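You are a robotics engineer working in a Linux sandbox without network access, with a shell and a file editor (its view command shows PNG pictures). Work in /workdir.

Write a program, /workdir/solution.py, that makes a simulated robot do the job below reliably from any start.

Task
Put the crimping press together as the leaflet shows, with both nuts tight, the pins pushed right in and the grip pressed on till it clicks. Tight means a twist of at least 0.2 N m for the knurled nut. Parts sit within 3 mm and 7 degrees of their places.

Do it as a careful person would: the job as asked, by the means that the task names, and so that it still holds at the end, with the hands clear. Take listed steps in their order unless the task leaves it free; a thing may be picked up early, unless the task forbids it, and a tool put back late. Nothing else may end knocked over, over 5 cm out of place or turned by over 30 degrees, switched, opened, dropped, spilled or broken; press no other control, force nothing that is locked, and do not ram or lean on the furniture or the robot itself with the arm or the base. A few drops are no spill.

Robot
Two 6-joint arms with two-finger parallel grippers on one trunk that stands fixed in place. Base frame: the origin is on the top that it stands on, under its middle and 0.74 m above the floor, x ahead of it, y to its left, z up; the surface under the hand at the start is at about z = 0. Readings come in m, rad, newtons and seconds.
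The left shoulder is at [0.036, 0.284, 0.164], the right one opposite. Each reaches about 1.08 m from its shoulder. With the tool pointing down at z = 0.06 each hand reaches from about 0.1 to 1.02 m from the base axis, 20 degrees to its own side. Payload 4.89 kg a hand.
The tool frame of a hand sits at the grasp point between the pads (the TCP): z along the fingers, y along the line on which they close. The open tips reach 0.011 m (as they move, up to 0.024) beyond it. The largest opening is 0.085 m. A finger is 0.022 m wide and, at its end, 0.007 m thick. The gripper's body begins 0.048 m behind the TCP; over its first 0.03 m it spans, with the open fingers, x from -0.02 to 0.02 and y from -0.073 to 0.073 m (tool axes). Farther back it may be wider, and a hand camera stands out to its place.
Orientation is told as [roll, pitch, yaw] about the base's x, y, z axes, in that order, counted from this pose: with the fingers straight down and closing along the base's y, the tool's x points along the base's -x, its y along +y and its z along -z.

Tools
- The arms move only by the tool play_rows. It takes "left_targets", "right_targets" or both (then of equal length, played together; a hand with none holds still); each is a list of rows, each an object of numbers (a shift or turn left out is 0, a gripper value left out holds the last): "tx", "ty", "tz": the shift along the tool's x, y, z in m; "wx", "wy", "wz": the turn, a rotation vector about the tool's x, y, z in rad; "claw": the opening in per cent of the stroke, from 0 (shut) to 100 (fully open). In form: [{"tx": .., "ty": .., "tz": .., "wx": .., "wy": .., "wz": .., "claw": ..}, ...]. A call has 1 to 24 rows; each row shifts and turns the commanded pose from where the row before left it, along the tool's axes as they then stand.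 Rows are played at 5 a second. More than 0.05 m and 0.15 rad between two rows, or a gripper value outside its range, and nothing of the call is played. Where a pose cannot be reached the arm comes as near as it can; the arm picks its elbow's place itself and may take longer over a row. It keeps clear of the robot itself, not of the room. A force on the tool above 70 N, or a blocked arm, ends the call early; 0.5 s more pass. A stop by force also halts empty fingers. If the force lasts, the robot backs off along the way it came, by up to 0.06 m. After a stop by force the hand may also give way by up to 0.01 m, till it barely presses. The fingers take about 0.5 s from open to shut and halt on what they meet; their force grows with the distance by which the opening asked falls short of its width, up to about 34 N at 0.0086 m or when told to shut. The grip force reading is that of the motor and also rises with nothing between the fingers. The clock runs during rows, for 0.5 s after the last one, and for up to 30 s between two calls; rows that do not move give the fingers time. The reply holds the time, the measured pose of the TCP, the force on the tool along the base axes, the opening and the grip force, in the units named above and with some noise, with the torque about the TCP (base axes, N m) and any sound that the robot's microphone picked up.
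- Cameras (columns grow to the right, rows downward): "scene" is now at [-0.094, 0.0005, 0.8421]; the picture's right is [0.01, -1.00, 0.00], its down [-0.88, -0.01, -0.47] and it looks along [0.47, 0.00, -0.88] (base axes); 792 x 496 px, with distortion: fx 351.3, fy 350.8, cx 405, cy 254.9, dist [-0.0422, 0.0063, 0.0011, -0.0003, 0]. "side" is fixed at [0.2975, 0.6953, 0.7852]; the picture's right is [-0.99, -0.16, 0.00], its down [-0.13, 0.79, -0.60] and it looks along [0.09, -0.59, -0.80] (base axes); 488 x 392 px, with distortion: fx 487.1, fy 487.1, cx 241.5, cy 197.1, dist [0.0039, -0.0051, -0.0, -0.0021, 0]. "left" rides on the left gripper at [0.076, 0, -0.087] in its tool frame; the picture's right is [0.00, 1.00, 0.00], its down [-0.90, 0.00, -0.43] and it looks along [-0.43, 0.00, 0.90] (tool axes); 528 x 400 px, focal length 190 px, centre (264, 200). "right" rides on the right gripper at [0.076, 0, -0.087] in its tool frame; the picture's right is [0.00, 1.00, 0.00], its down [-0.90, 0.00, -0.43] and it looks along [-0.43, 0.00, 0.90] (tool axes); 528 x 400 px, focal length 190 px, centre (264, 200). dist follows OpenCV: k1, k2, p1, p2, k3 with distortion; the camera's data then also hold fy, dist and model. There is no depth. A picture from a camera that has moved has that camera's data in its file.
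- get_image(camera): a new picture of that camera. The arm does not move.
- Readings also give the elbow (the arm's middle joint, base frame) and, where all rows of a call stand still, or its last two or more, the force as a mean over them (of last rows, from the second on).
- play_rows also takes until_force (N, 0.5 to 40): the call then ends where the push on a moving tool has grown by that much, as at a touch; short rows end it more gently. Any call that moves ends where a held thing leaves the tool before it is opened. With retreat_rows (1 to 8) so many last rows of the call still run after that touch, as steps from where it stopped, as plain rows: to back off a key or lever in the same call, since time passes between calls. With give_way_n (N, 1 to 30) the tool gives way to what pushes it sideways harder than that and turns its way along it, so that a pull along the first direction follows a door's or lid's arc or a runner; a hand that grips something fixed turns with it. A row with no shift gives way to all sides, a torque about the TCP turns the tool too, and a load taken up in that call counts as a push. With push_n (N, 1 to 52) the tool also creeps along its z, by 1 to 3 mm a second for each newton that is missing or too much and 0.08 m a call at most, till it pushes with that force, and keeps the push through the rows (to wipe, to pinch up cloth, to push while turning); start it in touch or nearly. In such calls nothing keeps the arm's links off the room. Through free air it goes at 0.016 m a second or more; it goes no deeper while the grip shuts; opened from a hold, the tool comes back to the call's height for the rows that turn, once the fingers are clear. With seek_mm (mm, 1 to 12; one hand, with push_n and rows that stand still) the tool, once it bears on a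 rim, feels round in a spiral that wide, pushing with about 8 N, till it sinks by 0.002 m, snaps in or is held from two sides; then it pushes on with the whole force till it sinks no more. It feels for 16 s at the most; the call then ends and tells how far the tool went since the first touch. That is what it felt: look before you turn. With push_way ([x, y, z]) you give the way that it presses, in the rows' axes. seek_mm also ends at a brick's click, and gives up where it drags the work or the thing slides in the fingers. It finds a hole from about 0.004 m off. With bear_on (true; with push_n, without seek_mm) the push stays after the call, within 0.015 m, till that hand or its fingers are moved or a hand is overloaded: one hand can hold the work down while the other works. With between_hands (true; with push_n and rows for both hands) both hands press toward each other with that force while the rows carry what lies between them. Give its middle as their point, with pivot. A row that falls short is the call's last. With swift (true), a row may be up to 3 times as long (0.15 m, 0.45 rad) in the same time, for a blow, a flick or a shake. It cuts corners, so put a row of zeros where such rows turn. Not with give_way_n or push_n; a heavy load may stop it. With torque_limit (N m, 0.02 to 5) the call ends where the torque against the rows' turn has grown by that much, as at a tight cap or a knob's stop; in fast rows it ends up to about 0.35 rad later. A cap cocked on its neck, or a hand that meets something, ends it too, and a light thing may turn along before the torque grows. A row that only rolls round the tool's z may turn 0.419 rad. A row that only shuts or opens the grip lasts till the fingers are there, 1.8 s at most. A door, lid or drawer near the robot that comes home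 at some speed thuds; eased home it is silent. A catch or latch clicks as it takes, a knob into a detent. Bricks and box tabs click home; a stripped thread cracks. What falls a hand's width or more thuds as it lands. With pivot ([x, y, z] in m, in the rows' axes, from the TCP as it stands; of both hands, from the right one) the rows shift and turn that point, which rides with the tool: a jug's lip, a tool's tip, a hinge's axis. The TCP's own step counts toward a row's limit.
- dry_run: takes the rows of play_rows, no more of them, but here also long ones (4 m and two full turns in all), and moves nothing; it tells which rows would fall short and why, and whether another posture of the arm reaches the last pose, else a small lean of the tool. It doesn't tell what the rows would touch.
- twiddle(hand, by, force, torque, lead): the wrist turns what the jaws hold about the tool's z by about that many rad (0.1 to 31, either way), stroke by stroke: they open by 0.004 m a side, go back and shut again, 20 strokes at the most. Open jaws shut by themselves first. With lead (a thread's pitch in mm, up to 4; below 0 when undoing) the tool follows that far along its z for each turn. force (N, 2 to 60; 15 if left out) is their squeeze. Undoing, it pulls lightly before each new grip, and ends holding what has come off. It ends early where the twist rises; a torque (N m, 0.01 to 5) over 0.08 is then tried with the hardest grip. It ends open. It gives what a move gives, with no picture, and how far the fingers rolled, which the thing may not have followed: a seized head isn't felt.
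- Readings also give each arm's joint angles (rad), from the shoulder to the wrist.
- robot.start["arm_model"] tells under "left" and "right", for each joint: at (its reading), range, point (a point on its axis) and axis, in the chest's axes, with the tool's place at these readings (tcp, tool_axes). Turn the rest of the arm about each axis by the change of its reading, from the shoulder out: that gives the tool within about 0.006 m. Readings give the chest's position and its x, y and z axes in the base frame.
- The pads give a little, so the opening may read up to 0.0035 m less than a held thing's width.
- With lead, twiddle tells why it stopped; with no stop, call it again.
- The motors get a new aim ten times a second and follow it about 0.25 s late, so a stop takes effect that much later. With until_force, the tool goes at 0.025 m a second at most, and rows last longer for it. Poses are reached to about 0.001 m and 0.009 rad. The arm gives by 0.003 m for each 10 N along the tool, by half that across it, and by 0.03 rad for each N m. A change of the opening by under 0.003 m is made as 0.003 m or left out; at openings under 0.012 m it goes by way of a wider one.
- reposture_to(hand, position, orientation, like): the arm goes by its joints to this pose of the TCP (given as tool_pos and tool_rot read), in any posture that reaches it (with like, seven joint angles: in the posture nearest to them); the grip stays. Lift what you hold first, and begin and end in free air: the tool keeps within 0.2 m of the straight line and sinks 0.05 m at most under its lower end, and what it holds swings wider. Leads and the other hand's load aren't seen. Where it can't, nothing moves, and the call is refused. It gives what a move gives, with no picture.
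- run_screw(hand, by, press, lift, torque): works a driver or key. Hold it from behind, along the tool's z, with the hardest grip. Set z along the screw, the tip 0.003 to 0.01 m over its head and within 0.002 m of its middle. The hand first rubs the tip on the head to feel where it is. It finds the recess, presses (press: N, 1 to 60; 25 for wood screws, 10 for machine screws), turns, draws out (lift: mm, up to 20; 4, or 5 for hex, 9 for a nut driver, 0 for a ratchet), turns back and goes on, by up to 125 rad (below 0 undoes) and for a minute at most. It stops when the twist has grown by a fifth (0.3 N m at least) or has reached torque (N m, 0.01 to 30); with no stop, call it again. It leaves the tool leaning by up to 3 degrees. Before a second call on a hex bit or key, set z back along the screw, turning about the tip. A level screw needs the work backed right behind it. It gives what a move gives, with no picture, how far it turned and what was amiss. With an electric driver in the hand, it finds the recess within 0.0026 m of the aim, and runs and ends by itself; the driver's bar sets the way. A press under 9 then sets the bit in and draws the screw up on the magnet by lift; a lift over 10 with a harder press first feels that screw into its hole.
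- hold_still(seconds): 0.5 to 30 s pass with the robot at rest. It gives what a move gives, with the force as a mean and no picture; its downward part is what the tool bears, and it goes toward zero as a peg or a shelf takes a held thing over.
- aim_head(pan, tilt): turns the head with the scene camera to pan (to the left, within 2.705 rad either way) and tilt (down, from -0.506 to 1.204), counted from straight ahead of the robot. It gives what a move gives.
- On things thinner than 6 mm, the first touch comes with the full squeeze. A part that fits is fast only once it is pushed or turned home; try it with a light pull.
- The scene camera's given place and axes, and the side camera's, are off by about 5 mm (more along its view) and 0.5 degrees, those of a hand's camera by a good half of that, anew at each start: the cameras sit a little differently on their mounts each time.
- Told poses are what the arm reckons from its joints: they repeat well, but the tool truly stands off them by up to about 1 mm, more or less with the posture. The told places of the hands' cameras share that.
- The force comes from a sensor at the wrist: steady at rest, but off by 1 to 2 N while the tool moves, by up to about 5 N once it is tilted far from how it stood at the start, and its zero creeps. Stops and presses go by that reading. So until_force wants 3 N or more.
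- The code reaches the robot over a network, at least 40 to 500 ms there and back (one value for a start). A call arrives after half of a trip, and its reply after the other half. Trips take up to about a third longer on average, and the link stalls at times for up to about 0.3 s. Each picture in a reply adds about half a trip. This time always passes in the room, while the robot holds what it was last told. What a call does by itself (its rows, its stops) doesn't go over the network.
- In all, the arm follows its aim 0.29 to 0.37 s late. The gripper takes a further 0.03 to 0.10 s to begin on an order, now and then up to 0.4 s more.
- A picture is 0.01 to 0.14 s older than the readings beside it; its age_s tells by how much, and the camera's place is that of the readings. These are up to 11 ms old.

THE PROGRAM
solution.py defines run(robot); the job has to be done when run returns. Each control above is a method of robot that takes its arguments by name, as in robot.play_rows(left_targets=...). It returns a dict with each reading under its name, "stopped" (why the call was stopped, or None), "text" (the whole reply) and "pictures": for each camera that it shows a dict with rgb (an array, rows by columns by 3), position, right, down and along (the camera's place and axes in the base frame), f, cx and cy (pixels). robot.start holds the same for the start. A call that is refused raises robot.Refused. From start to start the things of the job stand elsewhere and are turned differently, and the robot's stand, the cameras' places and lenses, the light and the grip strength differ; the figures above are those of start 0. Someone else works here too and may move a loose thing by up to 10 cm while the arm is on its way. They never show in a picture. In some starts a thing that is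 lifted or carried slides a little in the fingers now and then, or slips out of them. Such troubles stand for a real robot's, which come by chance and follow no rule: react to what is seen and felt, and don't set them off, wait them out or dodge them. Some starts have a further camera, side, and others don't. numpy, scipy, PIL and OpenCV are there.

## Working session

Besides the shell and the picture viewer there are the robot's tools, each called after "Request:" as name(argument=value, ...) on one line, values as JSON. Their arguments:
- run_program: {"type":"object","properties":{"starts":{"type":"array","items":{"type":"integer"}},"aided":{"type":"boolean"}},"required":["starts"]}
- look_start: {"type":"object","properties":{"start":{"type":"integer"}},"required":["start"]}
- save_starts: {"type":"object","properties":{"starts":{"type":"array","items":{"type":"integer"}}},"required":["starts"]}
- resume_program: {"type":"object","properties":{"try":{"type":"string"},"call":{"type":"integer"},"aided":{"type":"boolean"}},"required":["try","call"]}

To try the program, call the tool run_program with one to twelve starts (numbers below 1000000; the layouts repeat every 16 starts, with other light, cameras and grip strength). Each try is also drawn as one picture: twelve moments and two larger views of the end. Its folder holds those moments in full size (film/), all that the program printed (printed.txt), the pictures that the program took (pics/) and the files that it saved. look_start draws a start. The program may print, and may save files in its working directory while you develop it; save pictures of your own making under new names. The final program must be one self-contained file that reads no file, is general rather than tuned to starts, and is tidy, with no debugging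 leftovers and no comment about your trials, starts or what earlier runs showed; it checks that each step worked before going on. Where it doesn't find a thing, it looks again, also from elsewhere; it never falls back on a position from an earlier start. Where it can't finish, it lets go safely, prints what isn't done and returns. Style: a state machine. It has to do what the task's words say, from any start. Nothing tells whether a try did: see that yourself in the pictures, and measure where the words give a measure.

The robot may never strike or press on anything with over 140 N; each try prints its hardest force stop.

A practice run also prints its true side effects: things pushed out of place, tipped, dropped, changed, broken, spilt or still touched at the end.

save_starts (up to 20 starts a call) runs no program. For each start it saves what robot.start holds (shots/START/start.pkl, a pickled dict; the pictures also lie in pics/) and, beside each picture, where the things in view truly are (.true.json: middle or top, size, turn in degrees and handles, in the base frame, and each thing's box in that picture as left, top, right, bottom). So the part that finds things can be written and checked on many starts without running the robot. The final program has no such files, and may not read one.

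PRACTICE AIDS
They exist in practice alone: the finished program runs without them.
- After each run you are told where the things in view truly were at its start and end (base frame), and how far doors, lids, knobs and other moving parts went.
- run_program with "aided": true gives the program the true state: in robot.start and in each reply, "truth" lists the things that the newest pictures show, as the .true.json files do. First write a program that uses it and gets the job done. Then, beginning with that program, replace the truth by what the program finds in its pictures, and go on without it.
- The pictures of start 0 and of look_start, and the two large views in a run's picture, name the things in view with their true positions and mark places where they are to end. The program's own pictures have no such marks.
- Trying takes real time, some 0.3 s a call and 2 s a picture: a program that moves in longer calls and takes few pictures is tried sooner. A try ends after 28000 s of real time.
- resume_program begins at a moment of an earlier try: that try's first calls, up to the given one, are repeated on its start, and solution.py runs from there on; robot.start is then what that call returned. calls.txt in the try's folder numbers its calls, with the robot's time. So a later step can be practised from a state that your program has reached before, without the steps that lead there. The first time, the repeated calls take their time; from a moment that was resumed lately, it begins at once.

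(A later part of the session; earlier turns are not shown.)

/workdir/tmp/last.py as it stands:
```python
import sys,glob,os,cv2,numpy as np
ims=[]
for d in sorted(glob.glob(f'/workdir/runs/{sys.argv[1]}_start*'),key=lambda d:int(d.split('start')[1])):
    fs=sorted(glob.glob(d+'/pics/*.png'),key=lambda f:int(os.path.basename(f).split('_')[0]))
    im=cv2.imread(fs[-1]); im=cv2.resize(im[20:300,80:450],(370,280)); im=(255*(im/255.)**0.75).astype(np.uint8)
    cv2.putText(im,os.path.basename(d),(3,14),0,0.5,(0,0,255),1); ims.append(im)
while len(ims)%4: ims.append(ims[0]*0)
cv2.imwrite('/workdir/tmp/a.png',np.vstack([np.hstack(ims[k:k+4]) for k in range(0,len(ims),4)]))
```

Request:
run_program(starts=[200,201,202,203,204,205,206,207,208,209,210,211])

```text
start 200: the program ran to its end; ended at 886 s after 423 calls; force stops 0; side effects: none; picture: runs/027_start200/film.png
truly, at the start (base frame, m): anvil die middle [0.211, 0.277, 0.02], turned 130.0 degrees; die pin middle [0.463, 0.115, 0.057], turned -90.0 degrees; spring seat middle [0.282, 0.168, 0.015], turned -114.0 degrees; return spring middle [0.179, -0.169, 0.011], turned -91.0 degrees; guide bush middle [0.404, 0.158, 0.019], turned -153.0 degrees; spring seat middle [0.213, 0.168, 0.015], turned -81.0 degrees; return spring middle [0.315, 0.096, 0.029], turned 113.0 degrees; guide bush middle [0.401, -0.054, 0.019], turned -4.0 degrees; ram plate middle [0.357, 0.299, 0.017], turned -56.0 degrees; crimping punch middle [0.511, 0.266, 0.025], turned 12.0 degrees; thrust cap middle [0.259, -0.438, 0.025], turned -4.0 degrees; press head middle [0.45, -0.065, 0.029], turned -90.0 degrees; cam lever middle [0.435, -0.296, 0.047], turned -90.0 degrees; pivot pin middle [0.35,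 -0.24, 0.025], turned -90.0 degrees; knurled nut middle [0.228, -0.235, 0.017], turned -169.0 degrees; knurled nut middle [0.291, -0.286, 0.017], turned -26.0 degrees
truly, at the end (base frame, m): anvil die middle [0.32, -0.064, 0.044], turned -90.0 degrees; die pin middle [0.294, -0.065, 0.035], turned -60.0 degrees; spring seat middle [0.32, 0.011, 0.039], turned -80.0 degrees; return spring middle [0.32, -0.141, 0.065], turned 129.0 degrees; guide bush middle [0.32, -0.141, 0.094], turned -129.0 degrees; spring seat middle [0.32, -0.141, 0.039], turned -39.0 degrees; return spring middle [0.32, 0.011, 0.065], turned 144.0 degrees; guide bush middle [0.32, 0.011, 0.094], turned -34.0 degrees; ram plate middle [0.32, -0.065, 0.097], turned -90.0 degrees; crimping punch middle [0.32, -0.065, 0.089], turned 25.0 degrees; thrust cap middle [0.32, -0.064, 0.124], turned -3.0 degrees; press head middle [0.319, -0.064, 0.145], turned -90.0 degrees; cam lever middle [0.32, -0.11, 0.173], turned -91.0 degrees; pivot pin middle [0.314, -0.064, 0.152], turned -90.0 degrees; knurled nut middle [0.32, 0.011, 0.146], turned 152.0 degrees; knurled nut middle [0.32, -0.141, 0.146], turned -92.0 degrees
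the anvil die is in
the die pin is in
the spring seat is in
the spring seat is in
the return spring is in
the return spring is in
the guide bush is in
the guide bush is in
the ram plate is in
the crimping punch is in
the thrust cap is in
the press head is in
the knurled nut is in
the knurled nut is in
the cam lever is in
the pivot pin is in
the grip is in
the press is assembled

start 201: the program ran to its end; ended at 1030 s after 485 calls; force stops 0; side effects: none; picture: runs/027_start201/film.png
truly, at the start (base frame, m): anvil die middle [0.226, 0.312, 0.02], turned -65.0 degrees; die pin middle [0.463, 0.165, 0.057], turned -90.0 degrees; spring seat middle [0.234, 0.183, 0.015], turned -126.0 degrees; return spring middle [0.325, 0.145, 0.029], turned -90.0 degrees; guide bush middle [0.392, 0.176, 0.019], turned 105.0 degrees; spring seat middle [0.217, 0.056, 0.015], turned -28.0 degrees; return spring middle [0.218, 0.236, 0.029], turned -32.0 degrees; guide bush middle [0.404, 0.099, 0.019], turned 44.0 degrees; ram plate middle [0.385, 0.342, 0.017], turned 179.0 degrees; crimping punch middle [0.283, 0.123, 0.034], turned 140.0 degrees; thrust cap middle [0.287, -0.275, 0.025], turned -89.0 degrees; press head middle [0.45, -0.015, 0.029], turned -90.0 degrees; cam lever middle [0.435, -0.247, 0.047], turned -90.0 degrees; pivot pin middle [0.35, -0.19, 0.025], turned -90.0 degrees; knurled nut middle [0.2, -0.19, 0.011], turned 124.0 degrees; knurled nut middle [0.196, -0.236, 0.013], turned 89.0 degrees
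truly, at the end (base frame, m): anvil die middle [0.32, -0.015, 0.044], turned 90.0 degrees; die pin middle [0.295, -0.015, 0.035], turned -78.0 degrees; spring seat middle [0.32, -0.091, 0.039], turned -105.0 degrees; return spring middle [0.32, 0.06, 0.065], turned -59.0 degrees; guide bush middle [0.32, -0.091, 0.094], turned 135.0 degrees; spring seat middle [0.32, 0.061, 0.039], turned -44.0 degrees; return spring middle [0.319, -0.091, 0.065], turned -2.0 degrees; guide bush middle [0.321, 0.061, 0.094], turned 75.0 degrees; ram plate middle [0.32, -0.014, 0.097], turned 90.0 degrees; crimping punch middle [0.32, -0.015, 0.089], turned 169.0 degrees; thrust cap middle [0.32, -0.015, 0.124], turned -101.0 degrees; press head middle [0.32, -0.015, 0.145], turned -91.0 degrees; cam lever middle [0.32, -0.062, 0.173], turned -92.0 degrees; pivot pin middle [0.315, -0.015, 0.152], turned -91.0 degrees; knurled nut middle [0.32, 0.061, 0.146], turned 100.0 degrees; knurled nut middle [0.32, -0.091, 0.146], turned 38.0 degrees
the anvil die is in
the die pin is in
the spring seat is not where it was
the spring seat is in
the spring seat is in
the return spring is in
the return spring is in
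the guide bush is in
the guide bush is in
INSERT: the ram plate stopped 3.1 mm short of its place
the ram plate is in
the crimping punch is in
the thrust cap is in
the press head is in
the knurled nut is in
the knurled nut is in
the cam lever has slid in the fingers
the cam lever is in
the pivot pin is in
the grip is in
the press is assembled

start 202: the program ran to its end; ended at 1037 s after 476 calls; force stops 0; side effects: none; picture: runs/027_start202/film.png
truly, at the start (base frame, m): anvil die middle [0.199, 0.094, 0.017], turned -90.0 degrees; die pin middle [0.463, 0.065, 0.057], turned -90.0 degrees; spring seat middle [0.288, 0.124, 0.015], turned -120.0 degrees; return spring middle [0.231, -0.136, 0.029], turned -108.0 degrees; guide bush middle [0.412, 0.063, 0.019], turned -40.0 degrees; spring seat middle [0.214, 0.224, 0.015], turned -21.0 degrees; return spring middle [0.282, 0.031, 0.029], turned 16.0 degrees; guide bush middle [0.438, 0.007, 0.019], turned -76.0 degrees; ram plate middle [0.331, 0.222, 0.017], turned 35.0 degrees; crimping punch middle [0.51, 0.199, 0.025], turned 96.0 degrees; thrust cap middle [0.281, -0.421, 0.025], turned 165.0 degrees; press head middle [0.45, -0.115, 0.029], turned -90.0 degrees; cam lever middle [0.435, -0.346, 0.047], turned -90.0 degrees; pivot pin middle [0.35, -0.29, 0.025], turned -90.0 degrees; knurled nut middle [0.22, -0.237, 0.017], turned -95.0 degrees; knurled nut middle [0.212, -0.323, 0.017], turned 117.0 degrees
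truly, at the end (base frame, m): anvil die middle [0.321, -0.114, 0.044], turned -90.0 degrees; die pin middle [0.295, -0.115, 0.035], turned -62.0 degrees; spring seat middle [0.32, -0.039, 0.039], turned -103.0 degrees; return spring middle [0.32, -0.19, 0.065], turned -145.0 degrees; guide bush middle [0.321, -0.19, 0.094], turned -13.0 degrees; spring seat middle [0.321, -0.191, 0.039], turned 17.0 degrees; return spring middle [0.32, -0.038, 0.065], turned 54.0 degrees; guide bush middle [0.321, -0.038, 0.094], turned -120.0 degrees; ram plate middle [0.321, -0.114, 0.097], turned -90.0 degrees; crimping punch middle [0.321, -0.114, 0.089], turned -172.0 degrees; thrust cap middle [0.321, -0.114, 0.124], turned 152.0 degrees; press head middle [0.321, -0.114, 0.145], turned -90.0 degrees; cam lever middle [0.321, -0.16, 0.173], turned -93.0 degrees; pivot pin middle [0.315, -0.114, 0.152], turned -90.0 degrees; knurled nut middle [0.32, -0.039, 0.146], turned -162.0 degrees; knurled nut middle [0.321, -0.191, 0.146], turned 55.0 degrees
the anvil die is in
the die pin is in
the spring seat is in
the spring seat is in
the return spring is in
the return spring is in
the guide bush is in
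the guide bush is in
ALIGN: the ram plate slipped from the fingers
the ram plate is in
PICK: the crimping punch slipped from the fingers
ALIGN: the crimping punch slipped from the fingers
the crimping punch is in
the thrust cap is in
INSERT: the press head stopped 4.5 mm short of its place
the press head has slid in the fingers
the press head is in
the knurled nut is in
the knurled nut is in
the cam lever is in
the pivot pin is in
the grip is in
the press is assembled

start 203: the program ran to its end; ended at 948 s after 464 calls; force stops 0; side effects: none; picture: runs/027_start203/film.png
truly, at the start (base frame, m): anvil die middle [0.211, 0.272, 0.02], turned -16.0 degrees; die pin middle [0.463, 0.115, 0.057], turned -90.0 degrees; spring seat middle [0.307, 0.073, 0.015], turned -169.0 degrees; return spring middle [0.234, -0.098, 0.029], turned 25.0 degrees; guide bush middle [0.495, -0.039, 0.019], turned -105.0 degrees; spring seat middle [0.411, 0.163, 0.015], turned -137.0 degrees; return spring middle [0.294, 0.141, 0.029], turned -89.0 degrees; guide bush middle [0.355, 0.139, 0.019], turned 26.0 degrees; ram plate middle [0.363, 0.291, 0.017], turned 141.0 degrees; crimping punch middle [0.231, 0.032, 0.034], turned 128.0 degrees; thrust cap middle [0.264, -0.393, 0.025], turned -14.0 degrees; press head middle [0.409, -0.089, 0.029], turned -96.0 degrees; cam lever middle [0.435, -0.296, 0.047], turned -90.0 degrees; pivot pin middle [0.35, -0.24, 0.025], turned -90.0 degrees; knurled nut middle [0.201, -0.265, 0.011], turned 118.0 degrees; knurled nut middle [0.255, -0.28, 0.017], turned -90.0 degrees
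truly, at the end (base frame, m): anvil die middle [0.32, -0.065, 0.044], turned 90.0 degrees; die pin middle [0.294, -0.065, 0.035], turned -65.0 degrees; spring seat middle [0.32, 0.011, 0.039], turned -131.0 degrees; return spring middle [0.321, -0.141, 0.065], turned 2.0 degrees; guide bush middle [0.32, -0.141, 0.094], turned -136.0 degrees; spring seat middle [0.32, -0.141, 0.039], turned -103.0 degrees; return spring middle [0.321, 0.011, 0.065], turned -62.0 degrees; guide bush middle [0.32, 0.011, 0.094], turned 53.0 degrees; ram plate middle [0.32, -0.065, 0.097], turned 90.0 degrees; crimping punch middle [0.32, -0.065, 0.089], turned 171.0 degrees; thrust cap middle [0.32, -0.065, 0.124], turned -28.0 degrees; press head middle [0.319, -0.064, 0.145], turned -90.0 degrees; cam lever middle [0.32, -0.11, 0.173], turned -89.0 degrees; pivot pin middle [0.314, -0.064, 0.152], turned -90.0 degrees; knurled nut middle [0.32, -0.141, 0.146], turned 75.0 degrees; knurled nut middle [0.32, 0.011, 0.146], turned -125.0 degrees
APPROACH: no clear way for the right hand
APPROACH: no clear way for the right hand
the anvil die is in
the die pin is in
the spring seat is in
the spring seat is in
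the return spring is in
the return spring is in
the guide bush is in
the guide bush is in
the ram plate is in
the crimping punch is in
the thrust cap is in
the press head is in
the knurled nut is in
the knurled nut has slid in the fingers
the knurled nut is in
the cam lever is in
the pivot pin is in
the grip is in
the press is assembled

start 204: the program ran to its end; ended at 909 s after 447 calls; force stops 0; side effects: none; picture: runs/027_start204/film.png
truly, at the start (base frame, m): anvil die middle [0.309, 0.144, 0.02], turned -29.0 degrees; die pin middle [0.463, 0.115, 0.057], turned -90.0 degrees; spring seat middle [0.198, 0.074, 0.006], turned 124.0 degrees; return spring middle [0.253, 0.227, 0.029], turned -178.0 degrees; guide bush middle [0.494, -0.117, 0.019], turned -163.0 degrees; spring seat middle [0.221, 0.276, 0.015], turned -90.0 degrees; return spring middle [0.228, -0.117, 0.029], turned 95.0 degrees; guide bush middle [0.411, 0.1, 0.019], turned -40.0 degrees; ram plate middle [0.395, 0.291, 0.017], turned 17.0 degrees; crimping punch middle [0.409, 0.195, 0.034], turned 156.0 degrees; thrust cap middle [0.223, -0.341, 0.025], turned -107.0 degrees; press head middle [0.42, -0.092, 0.029], turned 108.0 degrees; cam lever middle [0.435, -0.297, 0.047], turned -90.0 degrees; pivot pin middle [0.35, -0.24, 0.025], turned -90.0 degrees; knurled nut middle [0.283, -0.215, 0.017], turned 38.0 degrees; knurled nut middle [0.236, -0.289, 0.017], turned -25.0 degrees
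truly, at the end (base frame, m): anvil die middle [0.321, -0.065, 0.044], turned -90.0 degrees; die pin middle [0.295, -0.065, 0.035], turned -61.0 degrees; spring seat middle [0.321, 0.011, 0.039], turned 129.0 degrees; return spring middle [0.32, -0.141, 0.065], turned -174.0 degrees; guide bush middle [0.321, -0.141, 0.094], turned -178.0 degrees; spring seat middle [0.321, -0.141, 0.039], turned -45.0 degrees; return spring middle [0.32, 0.011, 0.065], turned 75.0 degrees; guide bush middle [0.321, 0.011, 0.094], turned -11.0 degrees; ram plate middle [0.321, -0.065, 0.097], turned -90.0 degrees; crimping punch middle [0.32, -0.064, 0.089], turned 167.0 degrees; thrust cap middle [0.321, -0.064, 0.124], turned -153.0 degrees; press head middle [0.321, -0.065, 0.145], turned -90.0 degrees; cam lever middle [0.321, -0.111, 0.173], turned -91.0 degrees; pivot pin middle [0.315, -0.065, 0.152], turned -89.0 degrees; knurled nut middle [0.321, 0.011, 0.146], turned 2.0 degrees; knurled nut middle [0.321, -0.141, 0.146], turned -78.0 degrees
the anvil die is in
the die pin is in
the spring seat is in
the spring seat is in
the return spring is in
the return spring is in
the guide bush is in
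the guide bush is in
INSERT: the ram plate stopped 3.5 mm short of its place
the ram plate has slid in the fingers
the ram plate is in
the crimping punch is in
the thrust cap is in
the press head is in
the knurled nut is in
the knurled nut is in
the cam lever is in
the pivot pin has to be put in anew
the pivot pin is in
the grip is in
the press is assembled

start 205: the program ran to its end; ended at 888 s after 428 calls; force stops 0; side effects: none; picture: runs/027_start205/film.png
truly, at the start (base frame, m): anvil die middle [0.219, 0.025, 0.02], turned -143.0 degrees; die pin middle [0.463, 0.115, 0.057], turned -90.0 degrees; spring seat middle [0.241, 0.195, 0.015], turned -62.0 degrees; return spring middle [0.217, 0.271, 0.029], turned -136.0 degrees; guide bush middle [0.396, 0.018, 0.019], turned -163.0 degrees; spring seat middle [0.204, 0.128, 0.012], turned 74.0 degrees; return spring middle [0.459, 0.27, 0.029], turned 39.0 degrees; guide bush middle [0.484, 0.057, 0.019], turned 160.0 degrees; ram plate middle [0.374, 0.283, 0.017], turned -66.0 degrees; crimping punch middle [0.301, 0.149, 0.034], turned 15.0 degrees; thrust cap middle [0.211, -0.425, 0.025], turned 72.0 degrees; press head middle [0.483, -0.069, 0.029], turned -84.0 degrees; cam lever middle [0.435, -0.297, 0.047], turned -90.0 degrees; pivot pin middle [0.35, -0.24, 0.025], turned -90.0 degrees; knurled nut middle [0.197, -0.205, 0.008], turned 145.0 degrees; knurled nut middle [0.2, -0.283, 0.01], turned -22.0 degrees
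truly, at the end (base frame, m): anvil die middle [0.32, -0.065, 0.044], turned -90.0 degrees; die pin middle [0.294, -0.065, 0.035], turned -63.0 degrees; spring seat middle [0.32, -0.141, 0.039], turned -36.0 degrees; return spring middle [0.32, 0.01, 0.065], turned -73.0 degrees; guide bush middle [0.32, 0.011, 0.094], turned -133.0 degrees; spring seat middle [0.32, 0.011, 0.039], turned 84.0 degrees; return spring middle [0.32, -0.141, 0.065], turned 37.0 degrees; guide bush middle [0.32, -0.141, 0.094], turned -169.0 degrees; ram plate middle [0.32, -0.065, 0.097], turned -90.0 degrees; crimping punch middle [0.32, -0.065, 0.089], turned 45.0 degrees; thrust cap middle [0.32, -0.065, 0.124], turned 51.0 degrees; press head middle [0.32, -0.065, 0.145], turned -90.0 degrees; cam lever middle [0.32, -0.111, 0.173], turned -88.0 degrees; pivot pin middle [0.315, -0.065, 0.152], turned -90.0 degrees; knurled nut middle [0.32, 0.011, 0.146], turned 117.0 degrees; knurled nut middle [0.32, -0.141, 0.146], turned -81.0 degrees
the anvil die is in
the die pin is in
the spring seat is in
the spring seat is in
the return spring is in
the return spring is in
the guide bush is in
the guide bush is in
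the ram plate is in
the crimping punch is in
the thrust cap is not where it was
the thrust cap is in
the press head is in
the knurled nut is in
the knurled nut has slid in the fingers
the knurled nut is in
the cam lever is in
the pivot pin is in
the grip is in
the press is assembled

start 206: the program ran to its end; ended at 990 s after 416 calls; force stops 0; side effects: none; picture: runs/027_start206/film.png
truly, at the start (base frame, m): anvil die middle [0.28, 0.261, 0.02], turned -15.0 degrees; die pin middle [0.463, 0.215, 0.057], turned -90.0 degrees; spring seat middle [0.225, 0.054, 0.015], turned -18.0 degrees; return spring middle [0.408, 0.279, 0.029], turned 141.0 degrees; guide bush middle [0.44, 0.156, 0.019], turned -163.0 degrees; spring seat middle [0.256, 0.366, 0.015], turned 91.0 degrees; return spring middle [0.23, 0.007, 0.029], turned 163.0 degrees; guide bush middle [0.497, 0.182, 0.019], turned 4.0 degrees; ram plate middle [0.402, 0.428, 0.016], turned 48.0 degrees; crimping punch middle [0.51, 0.332, 0.025], turned -179.0 degrees; thrust cap middle [0.074, -0.261, 0.016], turned -137.0 degrees; press head middle [0.45, 0.035, 0.029], turned -90.0 degrees; cam lever middle [0.435, -0.197, 0.047], turned -90.0 degrees; pivot pin middle [0.35, -0.14, 0.025], turned -90.0 degrees; knurled nut middle [0.317, -0.098, 0.017], turned -156.0 degrees; knurled nut middle [0.255, -0.18, 0.017], turned -90.0 degrees
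truly, at the end (base frame, m): anvil die middle [0.32, 0.035, 0.044], turned 90.0 degrees; die pin middle [0.294, 0.035, 0.035], turned -74.0 degrees; spring seat middle [0.32, 0.111, 0.039], turned 21.0 degrees; return spring middle [0.32, -0.041, 0.065], turned 153.0 degrees; guide bush middle [0.321, 0.112, 0.094], turned -104.0 degrees; spring seat middle [0.32, -0.041, 0.039], turned 105.0 degrees; return spring middle [0.319, 0.111, 0.065], turned -142.0 degrees; guide bush middle [0.32, -0.04, 0.094], turned 19.0 degrees; ram plate middle [0.321, 0.035, 0.097], turned -90.0 degrees; crimping punch middle [0.321, 0.035, 0.089], turned -178.0 degrees; thrust cap middle [0.321, 0.035, 0.124], turned 135.0 degrees; press head middle [0.32, 0.035, 0.145], turned -90.0 degrees; cam lever middle [0.321, -0.011, 0.173], turned -95.0 degrees; pivot pin middle [0.315, 0.035, 0.152], turned -89.0 degrees; knurled nut middle [0.32, 0.111, 0.146], turned -101.0 degrees; knurled nut middle [0.32, -0.041, 0.146], turned -138.0 degrees
the anvil die is in
the die pin is in
the spring seat is in
the spring seat is in
the return spring is in
the return spring is in
the guide bush is in
the guide bush is in
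the ram plate is in
the crimping punch is in
the thrust cap is in
the press head is in
the knurled nut is in
the knurled nut is in
the cam lever has slid in the fingers
the cam lever is in
the pivot pin is in
the grip is in
the press is assembled

start 207: the program ran to its end; ended at 1222 s after 545 calls; force stops 0; side effects: none; picture: runs/027_start207/film.png
truly, at the start (base frame, m): anvil die middle [0.223, 0.005, 0.02], turned -86.0 degrees; die pin middle [0.463, 0.215, 0.057], turned -90.0 degrees; spring seat middle [0.483, 0.299, 0.015], turned -92.0 degrees; return spring middle [0.3, 0.212, 0.029], turned -30.0 degrees; guide bush middle [0.423, 0.172, 0.019], turned 158.0 degrees; spring seat middle [0.225, 0.213, 0.015], turned 0.0 degrees; return spring middle [0.174, 0.132, 0.011], turned -90.0 degrees; guide bush middle [0.411, 0.113, 0.019], turned -170.0 degrees; ram plate middle [0.259, 0.377, 0.017], turned -71.0 degrees; crimping punch middle [0.215, 0.25, 0.034], turned 33.0 degrees; thrust cap middle [0.102, -0.256, 0.016], turned -19.0 degrees; press head middle [0.473, -0.024, 0.029], turned -99.0 degrees; cam lever middle [0.435, -0.197, 0.047], turned -90.0 degrees; pivot pin middle [0.35, -0.14, 0.025], turned -90.0 degrees; knurled nut middle [0.302, -0.178, 0.017], turned 76.0 degrees; knurled nut middle [0.199, -0.145, 0.009], turned 16.0 degrees
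truly, at the end (base frame, m): anvil die middle [0.321, 0.035, 0.044], turned -90.0 degrees; die pin middle [0.295, 0.035, 0.035], turned -77.0 degrees; spring seat middle [0.32, -0.041, 0.039], turned -109.0 degrees; return spring middle [0.321, 0.111, 0.065], turned -16.0 degrees; guide bush middle [0.32, -0.041, 0.094], turned 157.0 degrees; spring seat middle [0.32, 0.111, 0.039], turned 49.0 degrees; return spring middle [0.32, -0.04, 0.065], turned 5.0 degrees; guide bush middle [0.32, 0.111, 0.094], turned -137.0 degrees; ram plate middle [0.321, 0.035, 0.097], turned -90.0 degrees; crimping punch middle [0.32, 0.035, 0.089], turned 78.0 degrees; press head middle [0.32, 0.035, 0.145], turned -90.0 degrees; cam lever middle [0.32, -0.011, 0.173], turned -92.0 degrees; pivot pin middle [0.314, 0.035, 0.152], turned -89.0 degrees; knurled nut middle [0.32, -0.041, 0.146], turned 22.0 degrees; knurled nut middle [0.321, 0.111, 0.146], turned -40.0 degrees; lever grip middle [0.32, -0.074, 0.195], turned 46.0 degrees
APPROACH: no clear way for the right hand
APPROACH: no clear way for the right hand
APPROACH: no clear way for the right hand
there is no way to take the anvil die as it seems to lie
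the anvil die is not where it was
the anvil die is in
the die pin is in
ALIGN: the spring seat slipped from the fingers
the spring seat is in
PICK: the fingers missed the spring seat
the spring seat is in
the return spring is in
the return spring is in
the guide bush is in
the guide bush is in
the ram plate is in
the crimping punch is in
the thrust cap is in
the press head is in
the knurled nut has slid in the fingers
the knurled nut is in
the knurled nut is in
the cam lever is in
the pivot pin is in
the grip is in
the press is assembled

start 208: the program ran to its end; ended at 1006 s after 487 calls; force stops 0; side effects: none; picture: runs/027_start208/film.png
truly, at the start (base frame, m): anvil die middle [0.225, 0.086, 0.02], turned 84.0 degrees; die pin middle [0.463, 0.215, 0.057], turned -90.0 degrees; spring seat middle [0.222, 0.377, 0.015], turned -91.0 degrees; return spring middle [0.279, -0.133, 0.029], turned -119.0 degrees; guide bush middle [0.392, -0.013, 0.019], turned 88.0 degrees; spring seat middle [0.243, 0.325, 0.015], turned -141.0 degrees; return spring middle [0.329, 0.178, 0.029], turned -148.0 degrees; guide bush middle [0.438, 0.164, 0.019], turned -158.0 degrees; ram plate middle [0.392, 0.407, 0.017], turned -6.0 degrees; crimping punch middle [0.537, 0.283, 0.007], turned -117.0 degrees; thrust cap middle [0.224, -0.278, 0.025], turned -80.0 degrees; press head middle [0.472, 0.008, 0.029], turned -93.0 degrees; cam lever middle [0.435, -0.197, 0.047], turned -90.0 degrees; pivot pin middle [0.35, -0.14, 0.025], turned -90.0 degrees; knurled nut middle [0.2, -0.133, 0.01], turned -70.0 degrees; knurled nut middle [0.317, -0.19, 0.017], turned -26.0 degrees
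truly, at the end (base frame, m): anvil die middle [0.32, 0.035, 0.044], turned 90.0 degrees; die pin middle [0.294, 0.035, 0.035], turned -73.0 degrees; spring seat middle [0.32, -0.04, 0.039], turned -61.0 degrees; return spring middle [0.32, -0.041, 0.065], turned -142.0 degrees; guide bush middle [0.319, -0.041, 0.094], turned 121.0 degrees; spring seat middle [0.32, 0.112, 0.039], turned -103.0 degrees; return spring middle [0.32, 0.111, 0.065], turned -113.0 degrees; guide bush middle [0.32, 0.111, 0.094], turned -175.0 degrees; ram plate middle [0.32, 0.036, 0.097], turned -90.0 degrees; crimping punch middle [0.32, 0.035, 0.089], turned -159.0 degrees; thrust cap middle [0.319, 0.036, 0.124], turned -129.0 degrees; press head middle [0.319, 0.036, 0.145], turned -90.0 degrees; cam lever middle [0.319, -0.01, 0.173], turned -88.0 degrees; pivot pin middle [0.314, 0.036, 0.152], turned -90.0 degrees; knurled nut middle [0.32, 0.111, 0.146], turned -115.0 degrees; knurled nut middle [0.32, -0.041, 0.146], turned -78.0 degrees
the anvil die is in
the die pin is in
the spring seat is in
the spring seat is in
the return spring is in
the return spring is in
the guide bush is in
the guide bush is in
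the ram plate is in
the crimping punch is in
the thrust cap is in
the press head is in
the knurled nut is in
the knurled nut is in
the cam lever has slid in the fingers
the cam lever is in
the pivot pin is in
the grip is in
the press is assembled

start 209: the program ran to its end; ended at 934 s after 449 calls; force stops 0; side effects: none; picture: runs/027_start209/film.png
truly, at the start (base frame, m): anvil die middle [0.211, 0.154, 0.02], turned -65.0 degrees; die pin middle [0.463, 0.115, 0.057], turned -90.0 degrees; spring seat middle [0.314, 0.106, 0.015], turned -71.0 degrees; return spring middle [0.447, 0.264, 0.029], turned 167.0 degrees; guide bush middle [0.424, 0.125, 0.019], turned 151.0 degrees; spring seat middle [0.274, 0.151, 0.015], turned 67.0 degrees; return spring middle [0.325, 0.157, 0.029], turned -90.0 degrees; guide bush middle [0.449, 0.071, 0.019], turned 48.0 degrees; ram plate middle [0.256, 0.299, 0.017], turned 153.0 degrees; crimping punch middle [0.428, 0.176, 0.034], turned -176.0 degrees; thrust cap middle [0.213, -0.417, 0.025], turned 155.0 degrees; press head middle [0.395, -0.056, 0.029], turned 92.0 degrees; cam lever middle [0.435, -0.297, 0.047], turned -90.0 degrees; pivot pin middle [0.35, -0.24, 0.025], turned -90.0 degrees; knurled nut middle [0.199, -0.205, 0.009], turned -30.0 degrees; knurled nut middle [0.255, -0.28, 0.017], turned -90.0 degrees
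truly, at the end (base frame, m): anvil die middle [0.32, -0.065, 0.044], turned -90.0 degrees; die pin middle [0.294, -0.065, 0.035], turned -68.0 degrees; spring seat middle [0.32, 0.011, 0.039], turned -48.0 degrees; return spring middle [0.319, -0.141, 0.065], turned -177.0 degrees; guide bush middle [0.32, -0.141, 0.094], turned 152.0 degrees; spring seat middle [0.32, -0.141, 0.039], turned 100.0 degrees; return spring middle [0.32, 0.012, 0.065], turned -62.0 degrees; guide bush middle [0.32, 0.011, 0.094], turned 137.0 degrees; ram plate middle [0.32, -0.065, 0.097], turned 90.0 degrees; crimping punch middle [0.32, -0.065, 0.089], turned -162.0 degrees; thrust cap middle [0.32, -0.065, 0.124], turned 124.0 degrees; press head middle [0.319, -0.064, 0.145], turned -90.0 degrees; cam lever middle [0.32, -0.11, 0.173], turned -93.0 degrees; pivot pin middle [0.314, -0.064, 0.152], turned -90.0 degrees; knurled nut middle [0.32, 0.011, 0.146], turned -92.0 degrees; knurled nut middle [0.32, -0.141, 0.146], turned -131.0 degrees
the anvil die is in
the die pin is in
the spring seat is in
the spring seat is in
the return spring is in
the return spring is in
the guide bush is in
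the guide bush is in
PICK: the ram plate slipped from the fingers
the ram plate is in
the crimping punch is in
the thrust cap is in
the press head is in
the knurled nut is in
the knurled nut is in
the cam lever has slid in the fingers
the cam lever is in
the pivot pin is in
the grip is in
the press is assembled

start 210: the program ran to its end; ended at 882 s after 428 calls; force stops 0; side effects: none; picture: runs/027_start210/film.png
truly, at the start (base frame, m): anvil die middle [0.423, 0.214, 0.02], turned 101.0 degrees; die pin middle [0.463, 0.115, 0.057], turned -90.0 degrees; spring seat middle [0.203, 0.08, 0.011], turned -19.0 degrees; return spring middle [0.308, -0.201, 0.029], turned 129.0 degrees; guide bush middle [0.388, -0.073, 0.019], turned -88.0 degrees; spring seat middle [0.242, 0.179, 0.015], turned -24.0 degrees; return spring middle [0.336, 0.145, 0.029], turned -136.0 degrees; guide bush middle [0.404, 0.035, 0.019], turned -148.0 degrees; ram plate middle [0.34, 0.292, 0.017], turned -82.0 degrees; crimping punch middle [0.512, 0.228, 0.025], turned 136.0 degrees; press head middle [0.45, -0.065, 0.029], turned -90.0 degrees; cam lever middle [0.435, -0.297, 0.047], turned -90.0 degrees; pivot pin middle [0.35, -0.24, 0.025], turned -90.0 degrees; knurled nut middle [0.23, -0.104, 0.017], turned -41.0 degrees; knurled nut middle [0.283, -0.276, 0.017], turned 134.0 degrees; lever grip middle [0.335, -0.33, 0.03], turned -90.0 degrees
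truly, at the end (base frame, m): anvil die middle [0.32, -0.064, 0.044], turned 90.0 degrees; die pin middle [0.295, -0.064, 0.035], turned -57.0 degrees; spring seat middle [0.32, 0.012, 0.039], turned -42.0 degrees; return spring middle [0.32, -0.141, 0.065], turned 106.0 degrees; guide bush middle [0.32, -0.14, 0.094], turned -105.0 degrees; spring seat middle [0.32, -0.14, 0.039], turned 4.0 degrees; return spring middle [0.319, 0.012, 0.065], turned -108.0 degrees; guide bush middle [0.32, 0.012, 0.094], turned -117.0 degrees; ram plate middle [0.321, -0.064, 0.097], turned -90.0 degrees; crimping punch middle [0.32, -0.064, 0.089], turned 150.0 degrees; press head middle [0.32, -0.064, 0.145], turned -90.0 degrees; cam lever middle [0.321, -0.11, 0.173], turned -93.0 degrees; pivot pin middle [0.315, -0.064, 0.152], turned -90.0 degrees; knurled nut middle [0.32, 0.012, 0.146], turned -93.0 degrees; knurled nut middle [0.32, -0.14, 0.146], turned 95.0 degrees; lever grip middle [0.321, -0.172, 0.195], turned -11.0 degrees
the anvil die is in
the die pin is in
the spring seat is in
PICK: the fingers missed the spring seat
the spring seat is in
the return spring is in
the return spring is in
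the guide bush is in
the guide bush is in
the ram plate is in
the crimping punch is in
the thrust cap is in
the press head is in
the knurled nut is in
the knurled nut is in
the cam lever is in
the pivot pin is in
the grip is in
the press is assembled

start 211: the program ran to its end; ended at 945 s after 418 calls; force stops 0; side effects: none; picture: runs/027_start211/film.png
truly, at the start (base frame, m): anvil die middle [0.22, 0.08, 0.02], turned 57.0 degrees; die pin middle [0.463, 0.115, 0.057], turned -90.0 degrees; spring seat middle [0.279, 0.079, 0.015], turned 138.0 degrees; return spring middle [0.512, 0.247, 0.02], turned 101.0 degrees; guide bush middle [0.429, 0.081, 0.019], turned -69.0 degrees; spring seat middle [0.214, 0.252, 0.015], turned -122.0 degrees; return spring middle [0.23, -0.037, 0.029], turned -46.0 degrees; guide bush middle [0.393, -0.074, 0.019], turned -122.0 degrees; ram plate middle [0.348, 0.321, 0.016], turned -23.0 degrees; crimping punch middle [0.324, 0.184, 0.034], turned 134.0 degrees; thrust cap middle [0.285, -0.342, 0.025], turned 146.0 degrees; press head middle [0.482, -0.166, 0.029], turned 89.0 degrees; cam lever middle [0.435, -0.297, 0.047], turned -90.0 degrees; pivot pin middle [0.35, -0.24, 0.025], turned -90.0 degrees; knurled nut middle [0.23, -0.104, 0.017], turned -102.0 degrees; knurled nut middle [0.249, -0.267, 0.017], turned -100.0 degrees
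truly, at the end (base frame, m): anvil die middle [0.32, -0.065, 0.044], turned 90.0 degrees; die pin middle [0.294, -0.065, 0.035], turned -64.0 degrees; spring seat middle [0.32, 0.011, 0.039], turned 159.0 degrees; return spring middle [0.32, -0.142, 0.065], turned 108.0 degrees; guide bush middle [0.32, -0.141, 0.094], turned -69.0 degrees; spring seat middle [0.32, -0.141, 0.039], turned -73.0 degrees; return spring middle [0.32, 0.01, 0.065], turned -74.0 degrees; guide bush middle [0.32, 0.011, 0.094], turned -150.0 degrees; ram plate middle [0.32, -0.066, 0.097], turned -90.0 degrees; crimping punch middle [0.32, -0.065, 0.089], turned 165.0 degrees; thrust cap middle [0.32, -0.065, 0.124], turned 130.0 degrees; press head middle [0.32, -0.066, 0.145], turned -90.0 degrees; cam lever middle [0.32, -0.112, 0.173], turned -94.0 degrees; pivot pin middle [0.314, -0.065, 0.152], turned -91.0 degrees; knurled nut middle [0.32, 0.011, 0.146], turned -163.0 degrees; knurled nut middle [0.32, -0.141, 0.146], turned -137.0 degrees
the anvil die is in
the die pin is in
the spring seat is in
the spring seat is in
the return spring is in
the return spring is in
the guide bush is in
the guide bush is in
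the ram plate is in
the crimping punch is in
the thrust cap is in
the press head is in
the knurled nut is in
the knurled nut is in
the cam lever has slid in the fingers
the cam lever is in
the pivot pin is in
the grip is in
the press is assembled
```

```bash
cd /workdir && cmp solution.py tmp/final_v2.py && echo same && python3 tmp/last.py 027 && ls runs | tail -15
```

```text
same
025_start137
025_start138
026_start133
027_start200
027_start201
027_start202
027_start203
027_start204
027_start205
027_start206
027_start207
027_start208
027_start209
027_start210
027_start211
```

View /workdir/tmp/a.png

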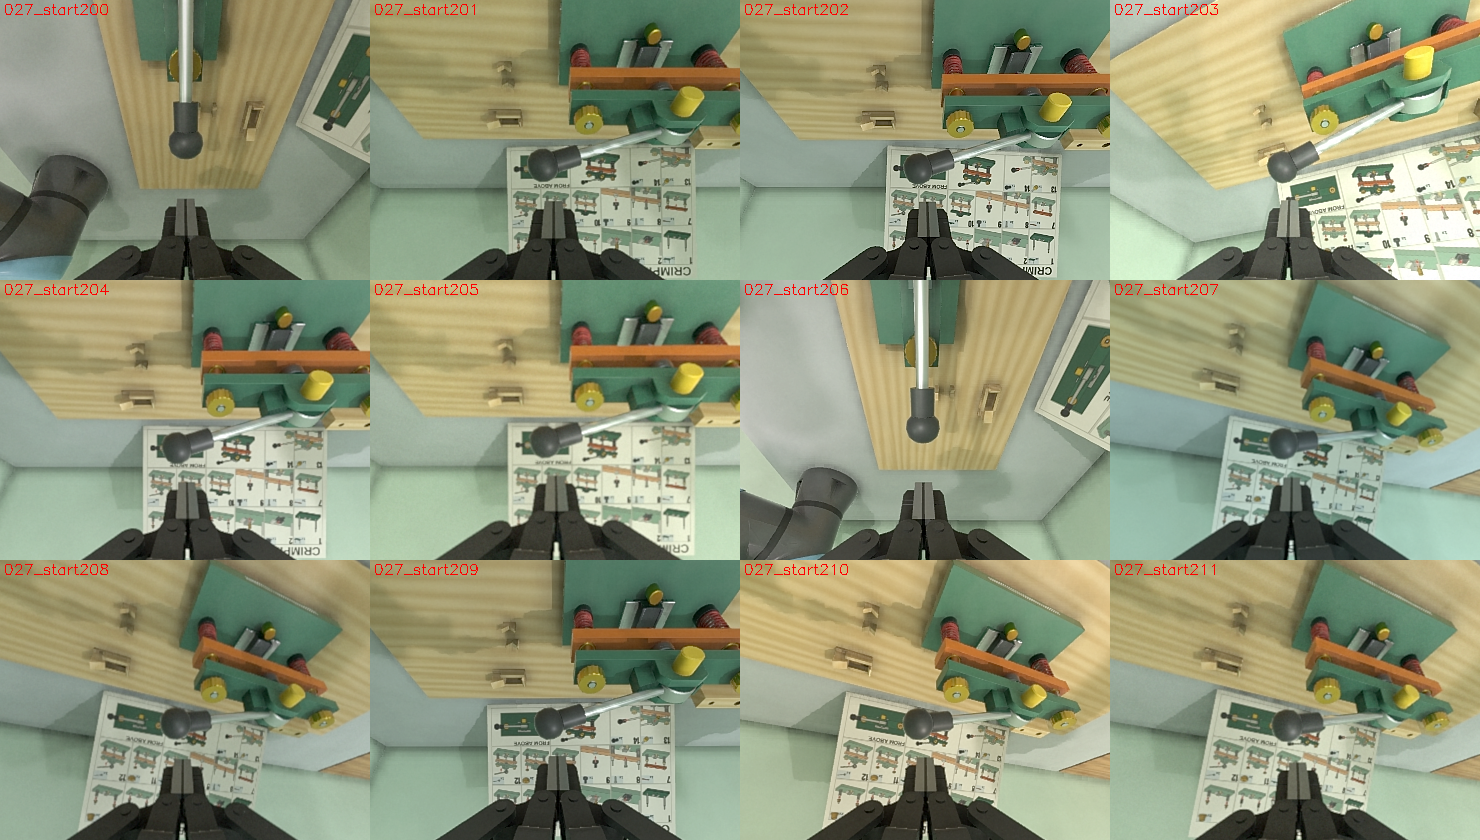

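```bash
cd /workdir && cat tmp/last.py; cat runs/027_start203/printed.txt | head -40; echo ------; cat runs/027_start207/printed.txt | head -60
```

```text
import sys,glob,os,cv2,numpy as np
ims=[]
for d in sorted(glob.glob(f'/workdir/runs/{sys.argv[1]}_start*'),key=lambda d:int(d.split('start')[1])):
    fs=sorted(glob.glob(d+'/pics/*.png'),key=lambda f:int(os.path.basename(f).split('_')[0]))
    im=cv2.imread(fs[-1]); im=cv2.resize(im[20:300,80:450],(370,280)); im=(255*(im/255.)**0.75).astype(np.uint8)
    cv2.putText(im,os.path.basename(d),(3,14),0,0.5,(0,0,255),1); ims.append(im)
while len(ims)%4: ims.append(ims[0]*0)
cv2.imwrite('/workdir/tmp/a.png',np.vstack([np.hstack(ims[k:k+4]) for k in range(0,len(ims),4)]))
APPROACH: no clear way for the right hand
APPROACH: no clear way for the right hand
the anvil die is in
the die pin is in
the spring seat is in
the spring seat is in
the return spring is in
the return spring is in
the guide bush is in
the guide bush is in
the ram plate is in
the crimping punch is in
the thrust cap is in
the press head is in
the knurled nut is in
the knurled nut has slid in the fingers
the knurled nut is in
the cam lever is in
the pivot pin is in
the grip is in
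the press is assembled
------
APPROACH: no clear way for the right hand
APPROACH: no clear way for the right hand
APPROACH: no clear way for the right hand
there is no way to take the anvil die as it seems to lie
the anvil die is not where it was
the anvil die is in
the die pin is in
ALIGN: the spring seat slipped from the fingers
the spring seat is in
PICK: the fingers missed the spring seat
the spring seat is in
the return spring is in
the return spring is in
the guide bush is in
the guide bush is in
the ram plate is in
the crimping punch is in
the thrust cap is in
the press head is in
the knurled nut has slid in the fingers
the knurled nut is in
the knurled nut is in
the cam lever is in
the pivot pin is in
the grip is in
the press is assembled
```

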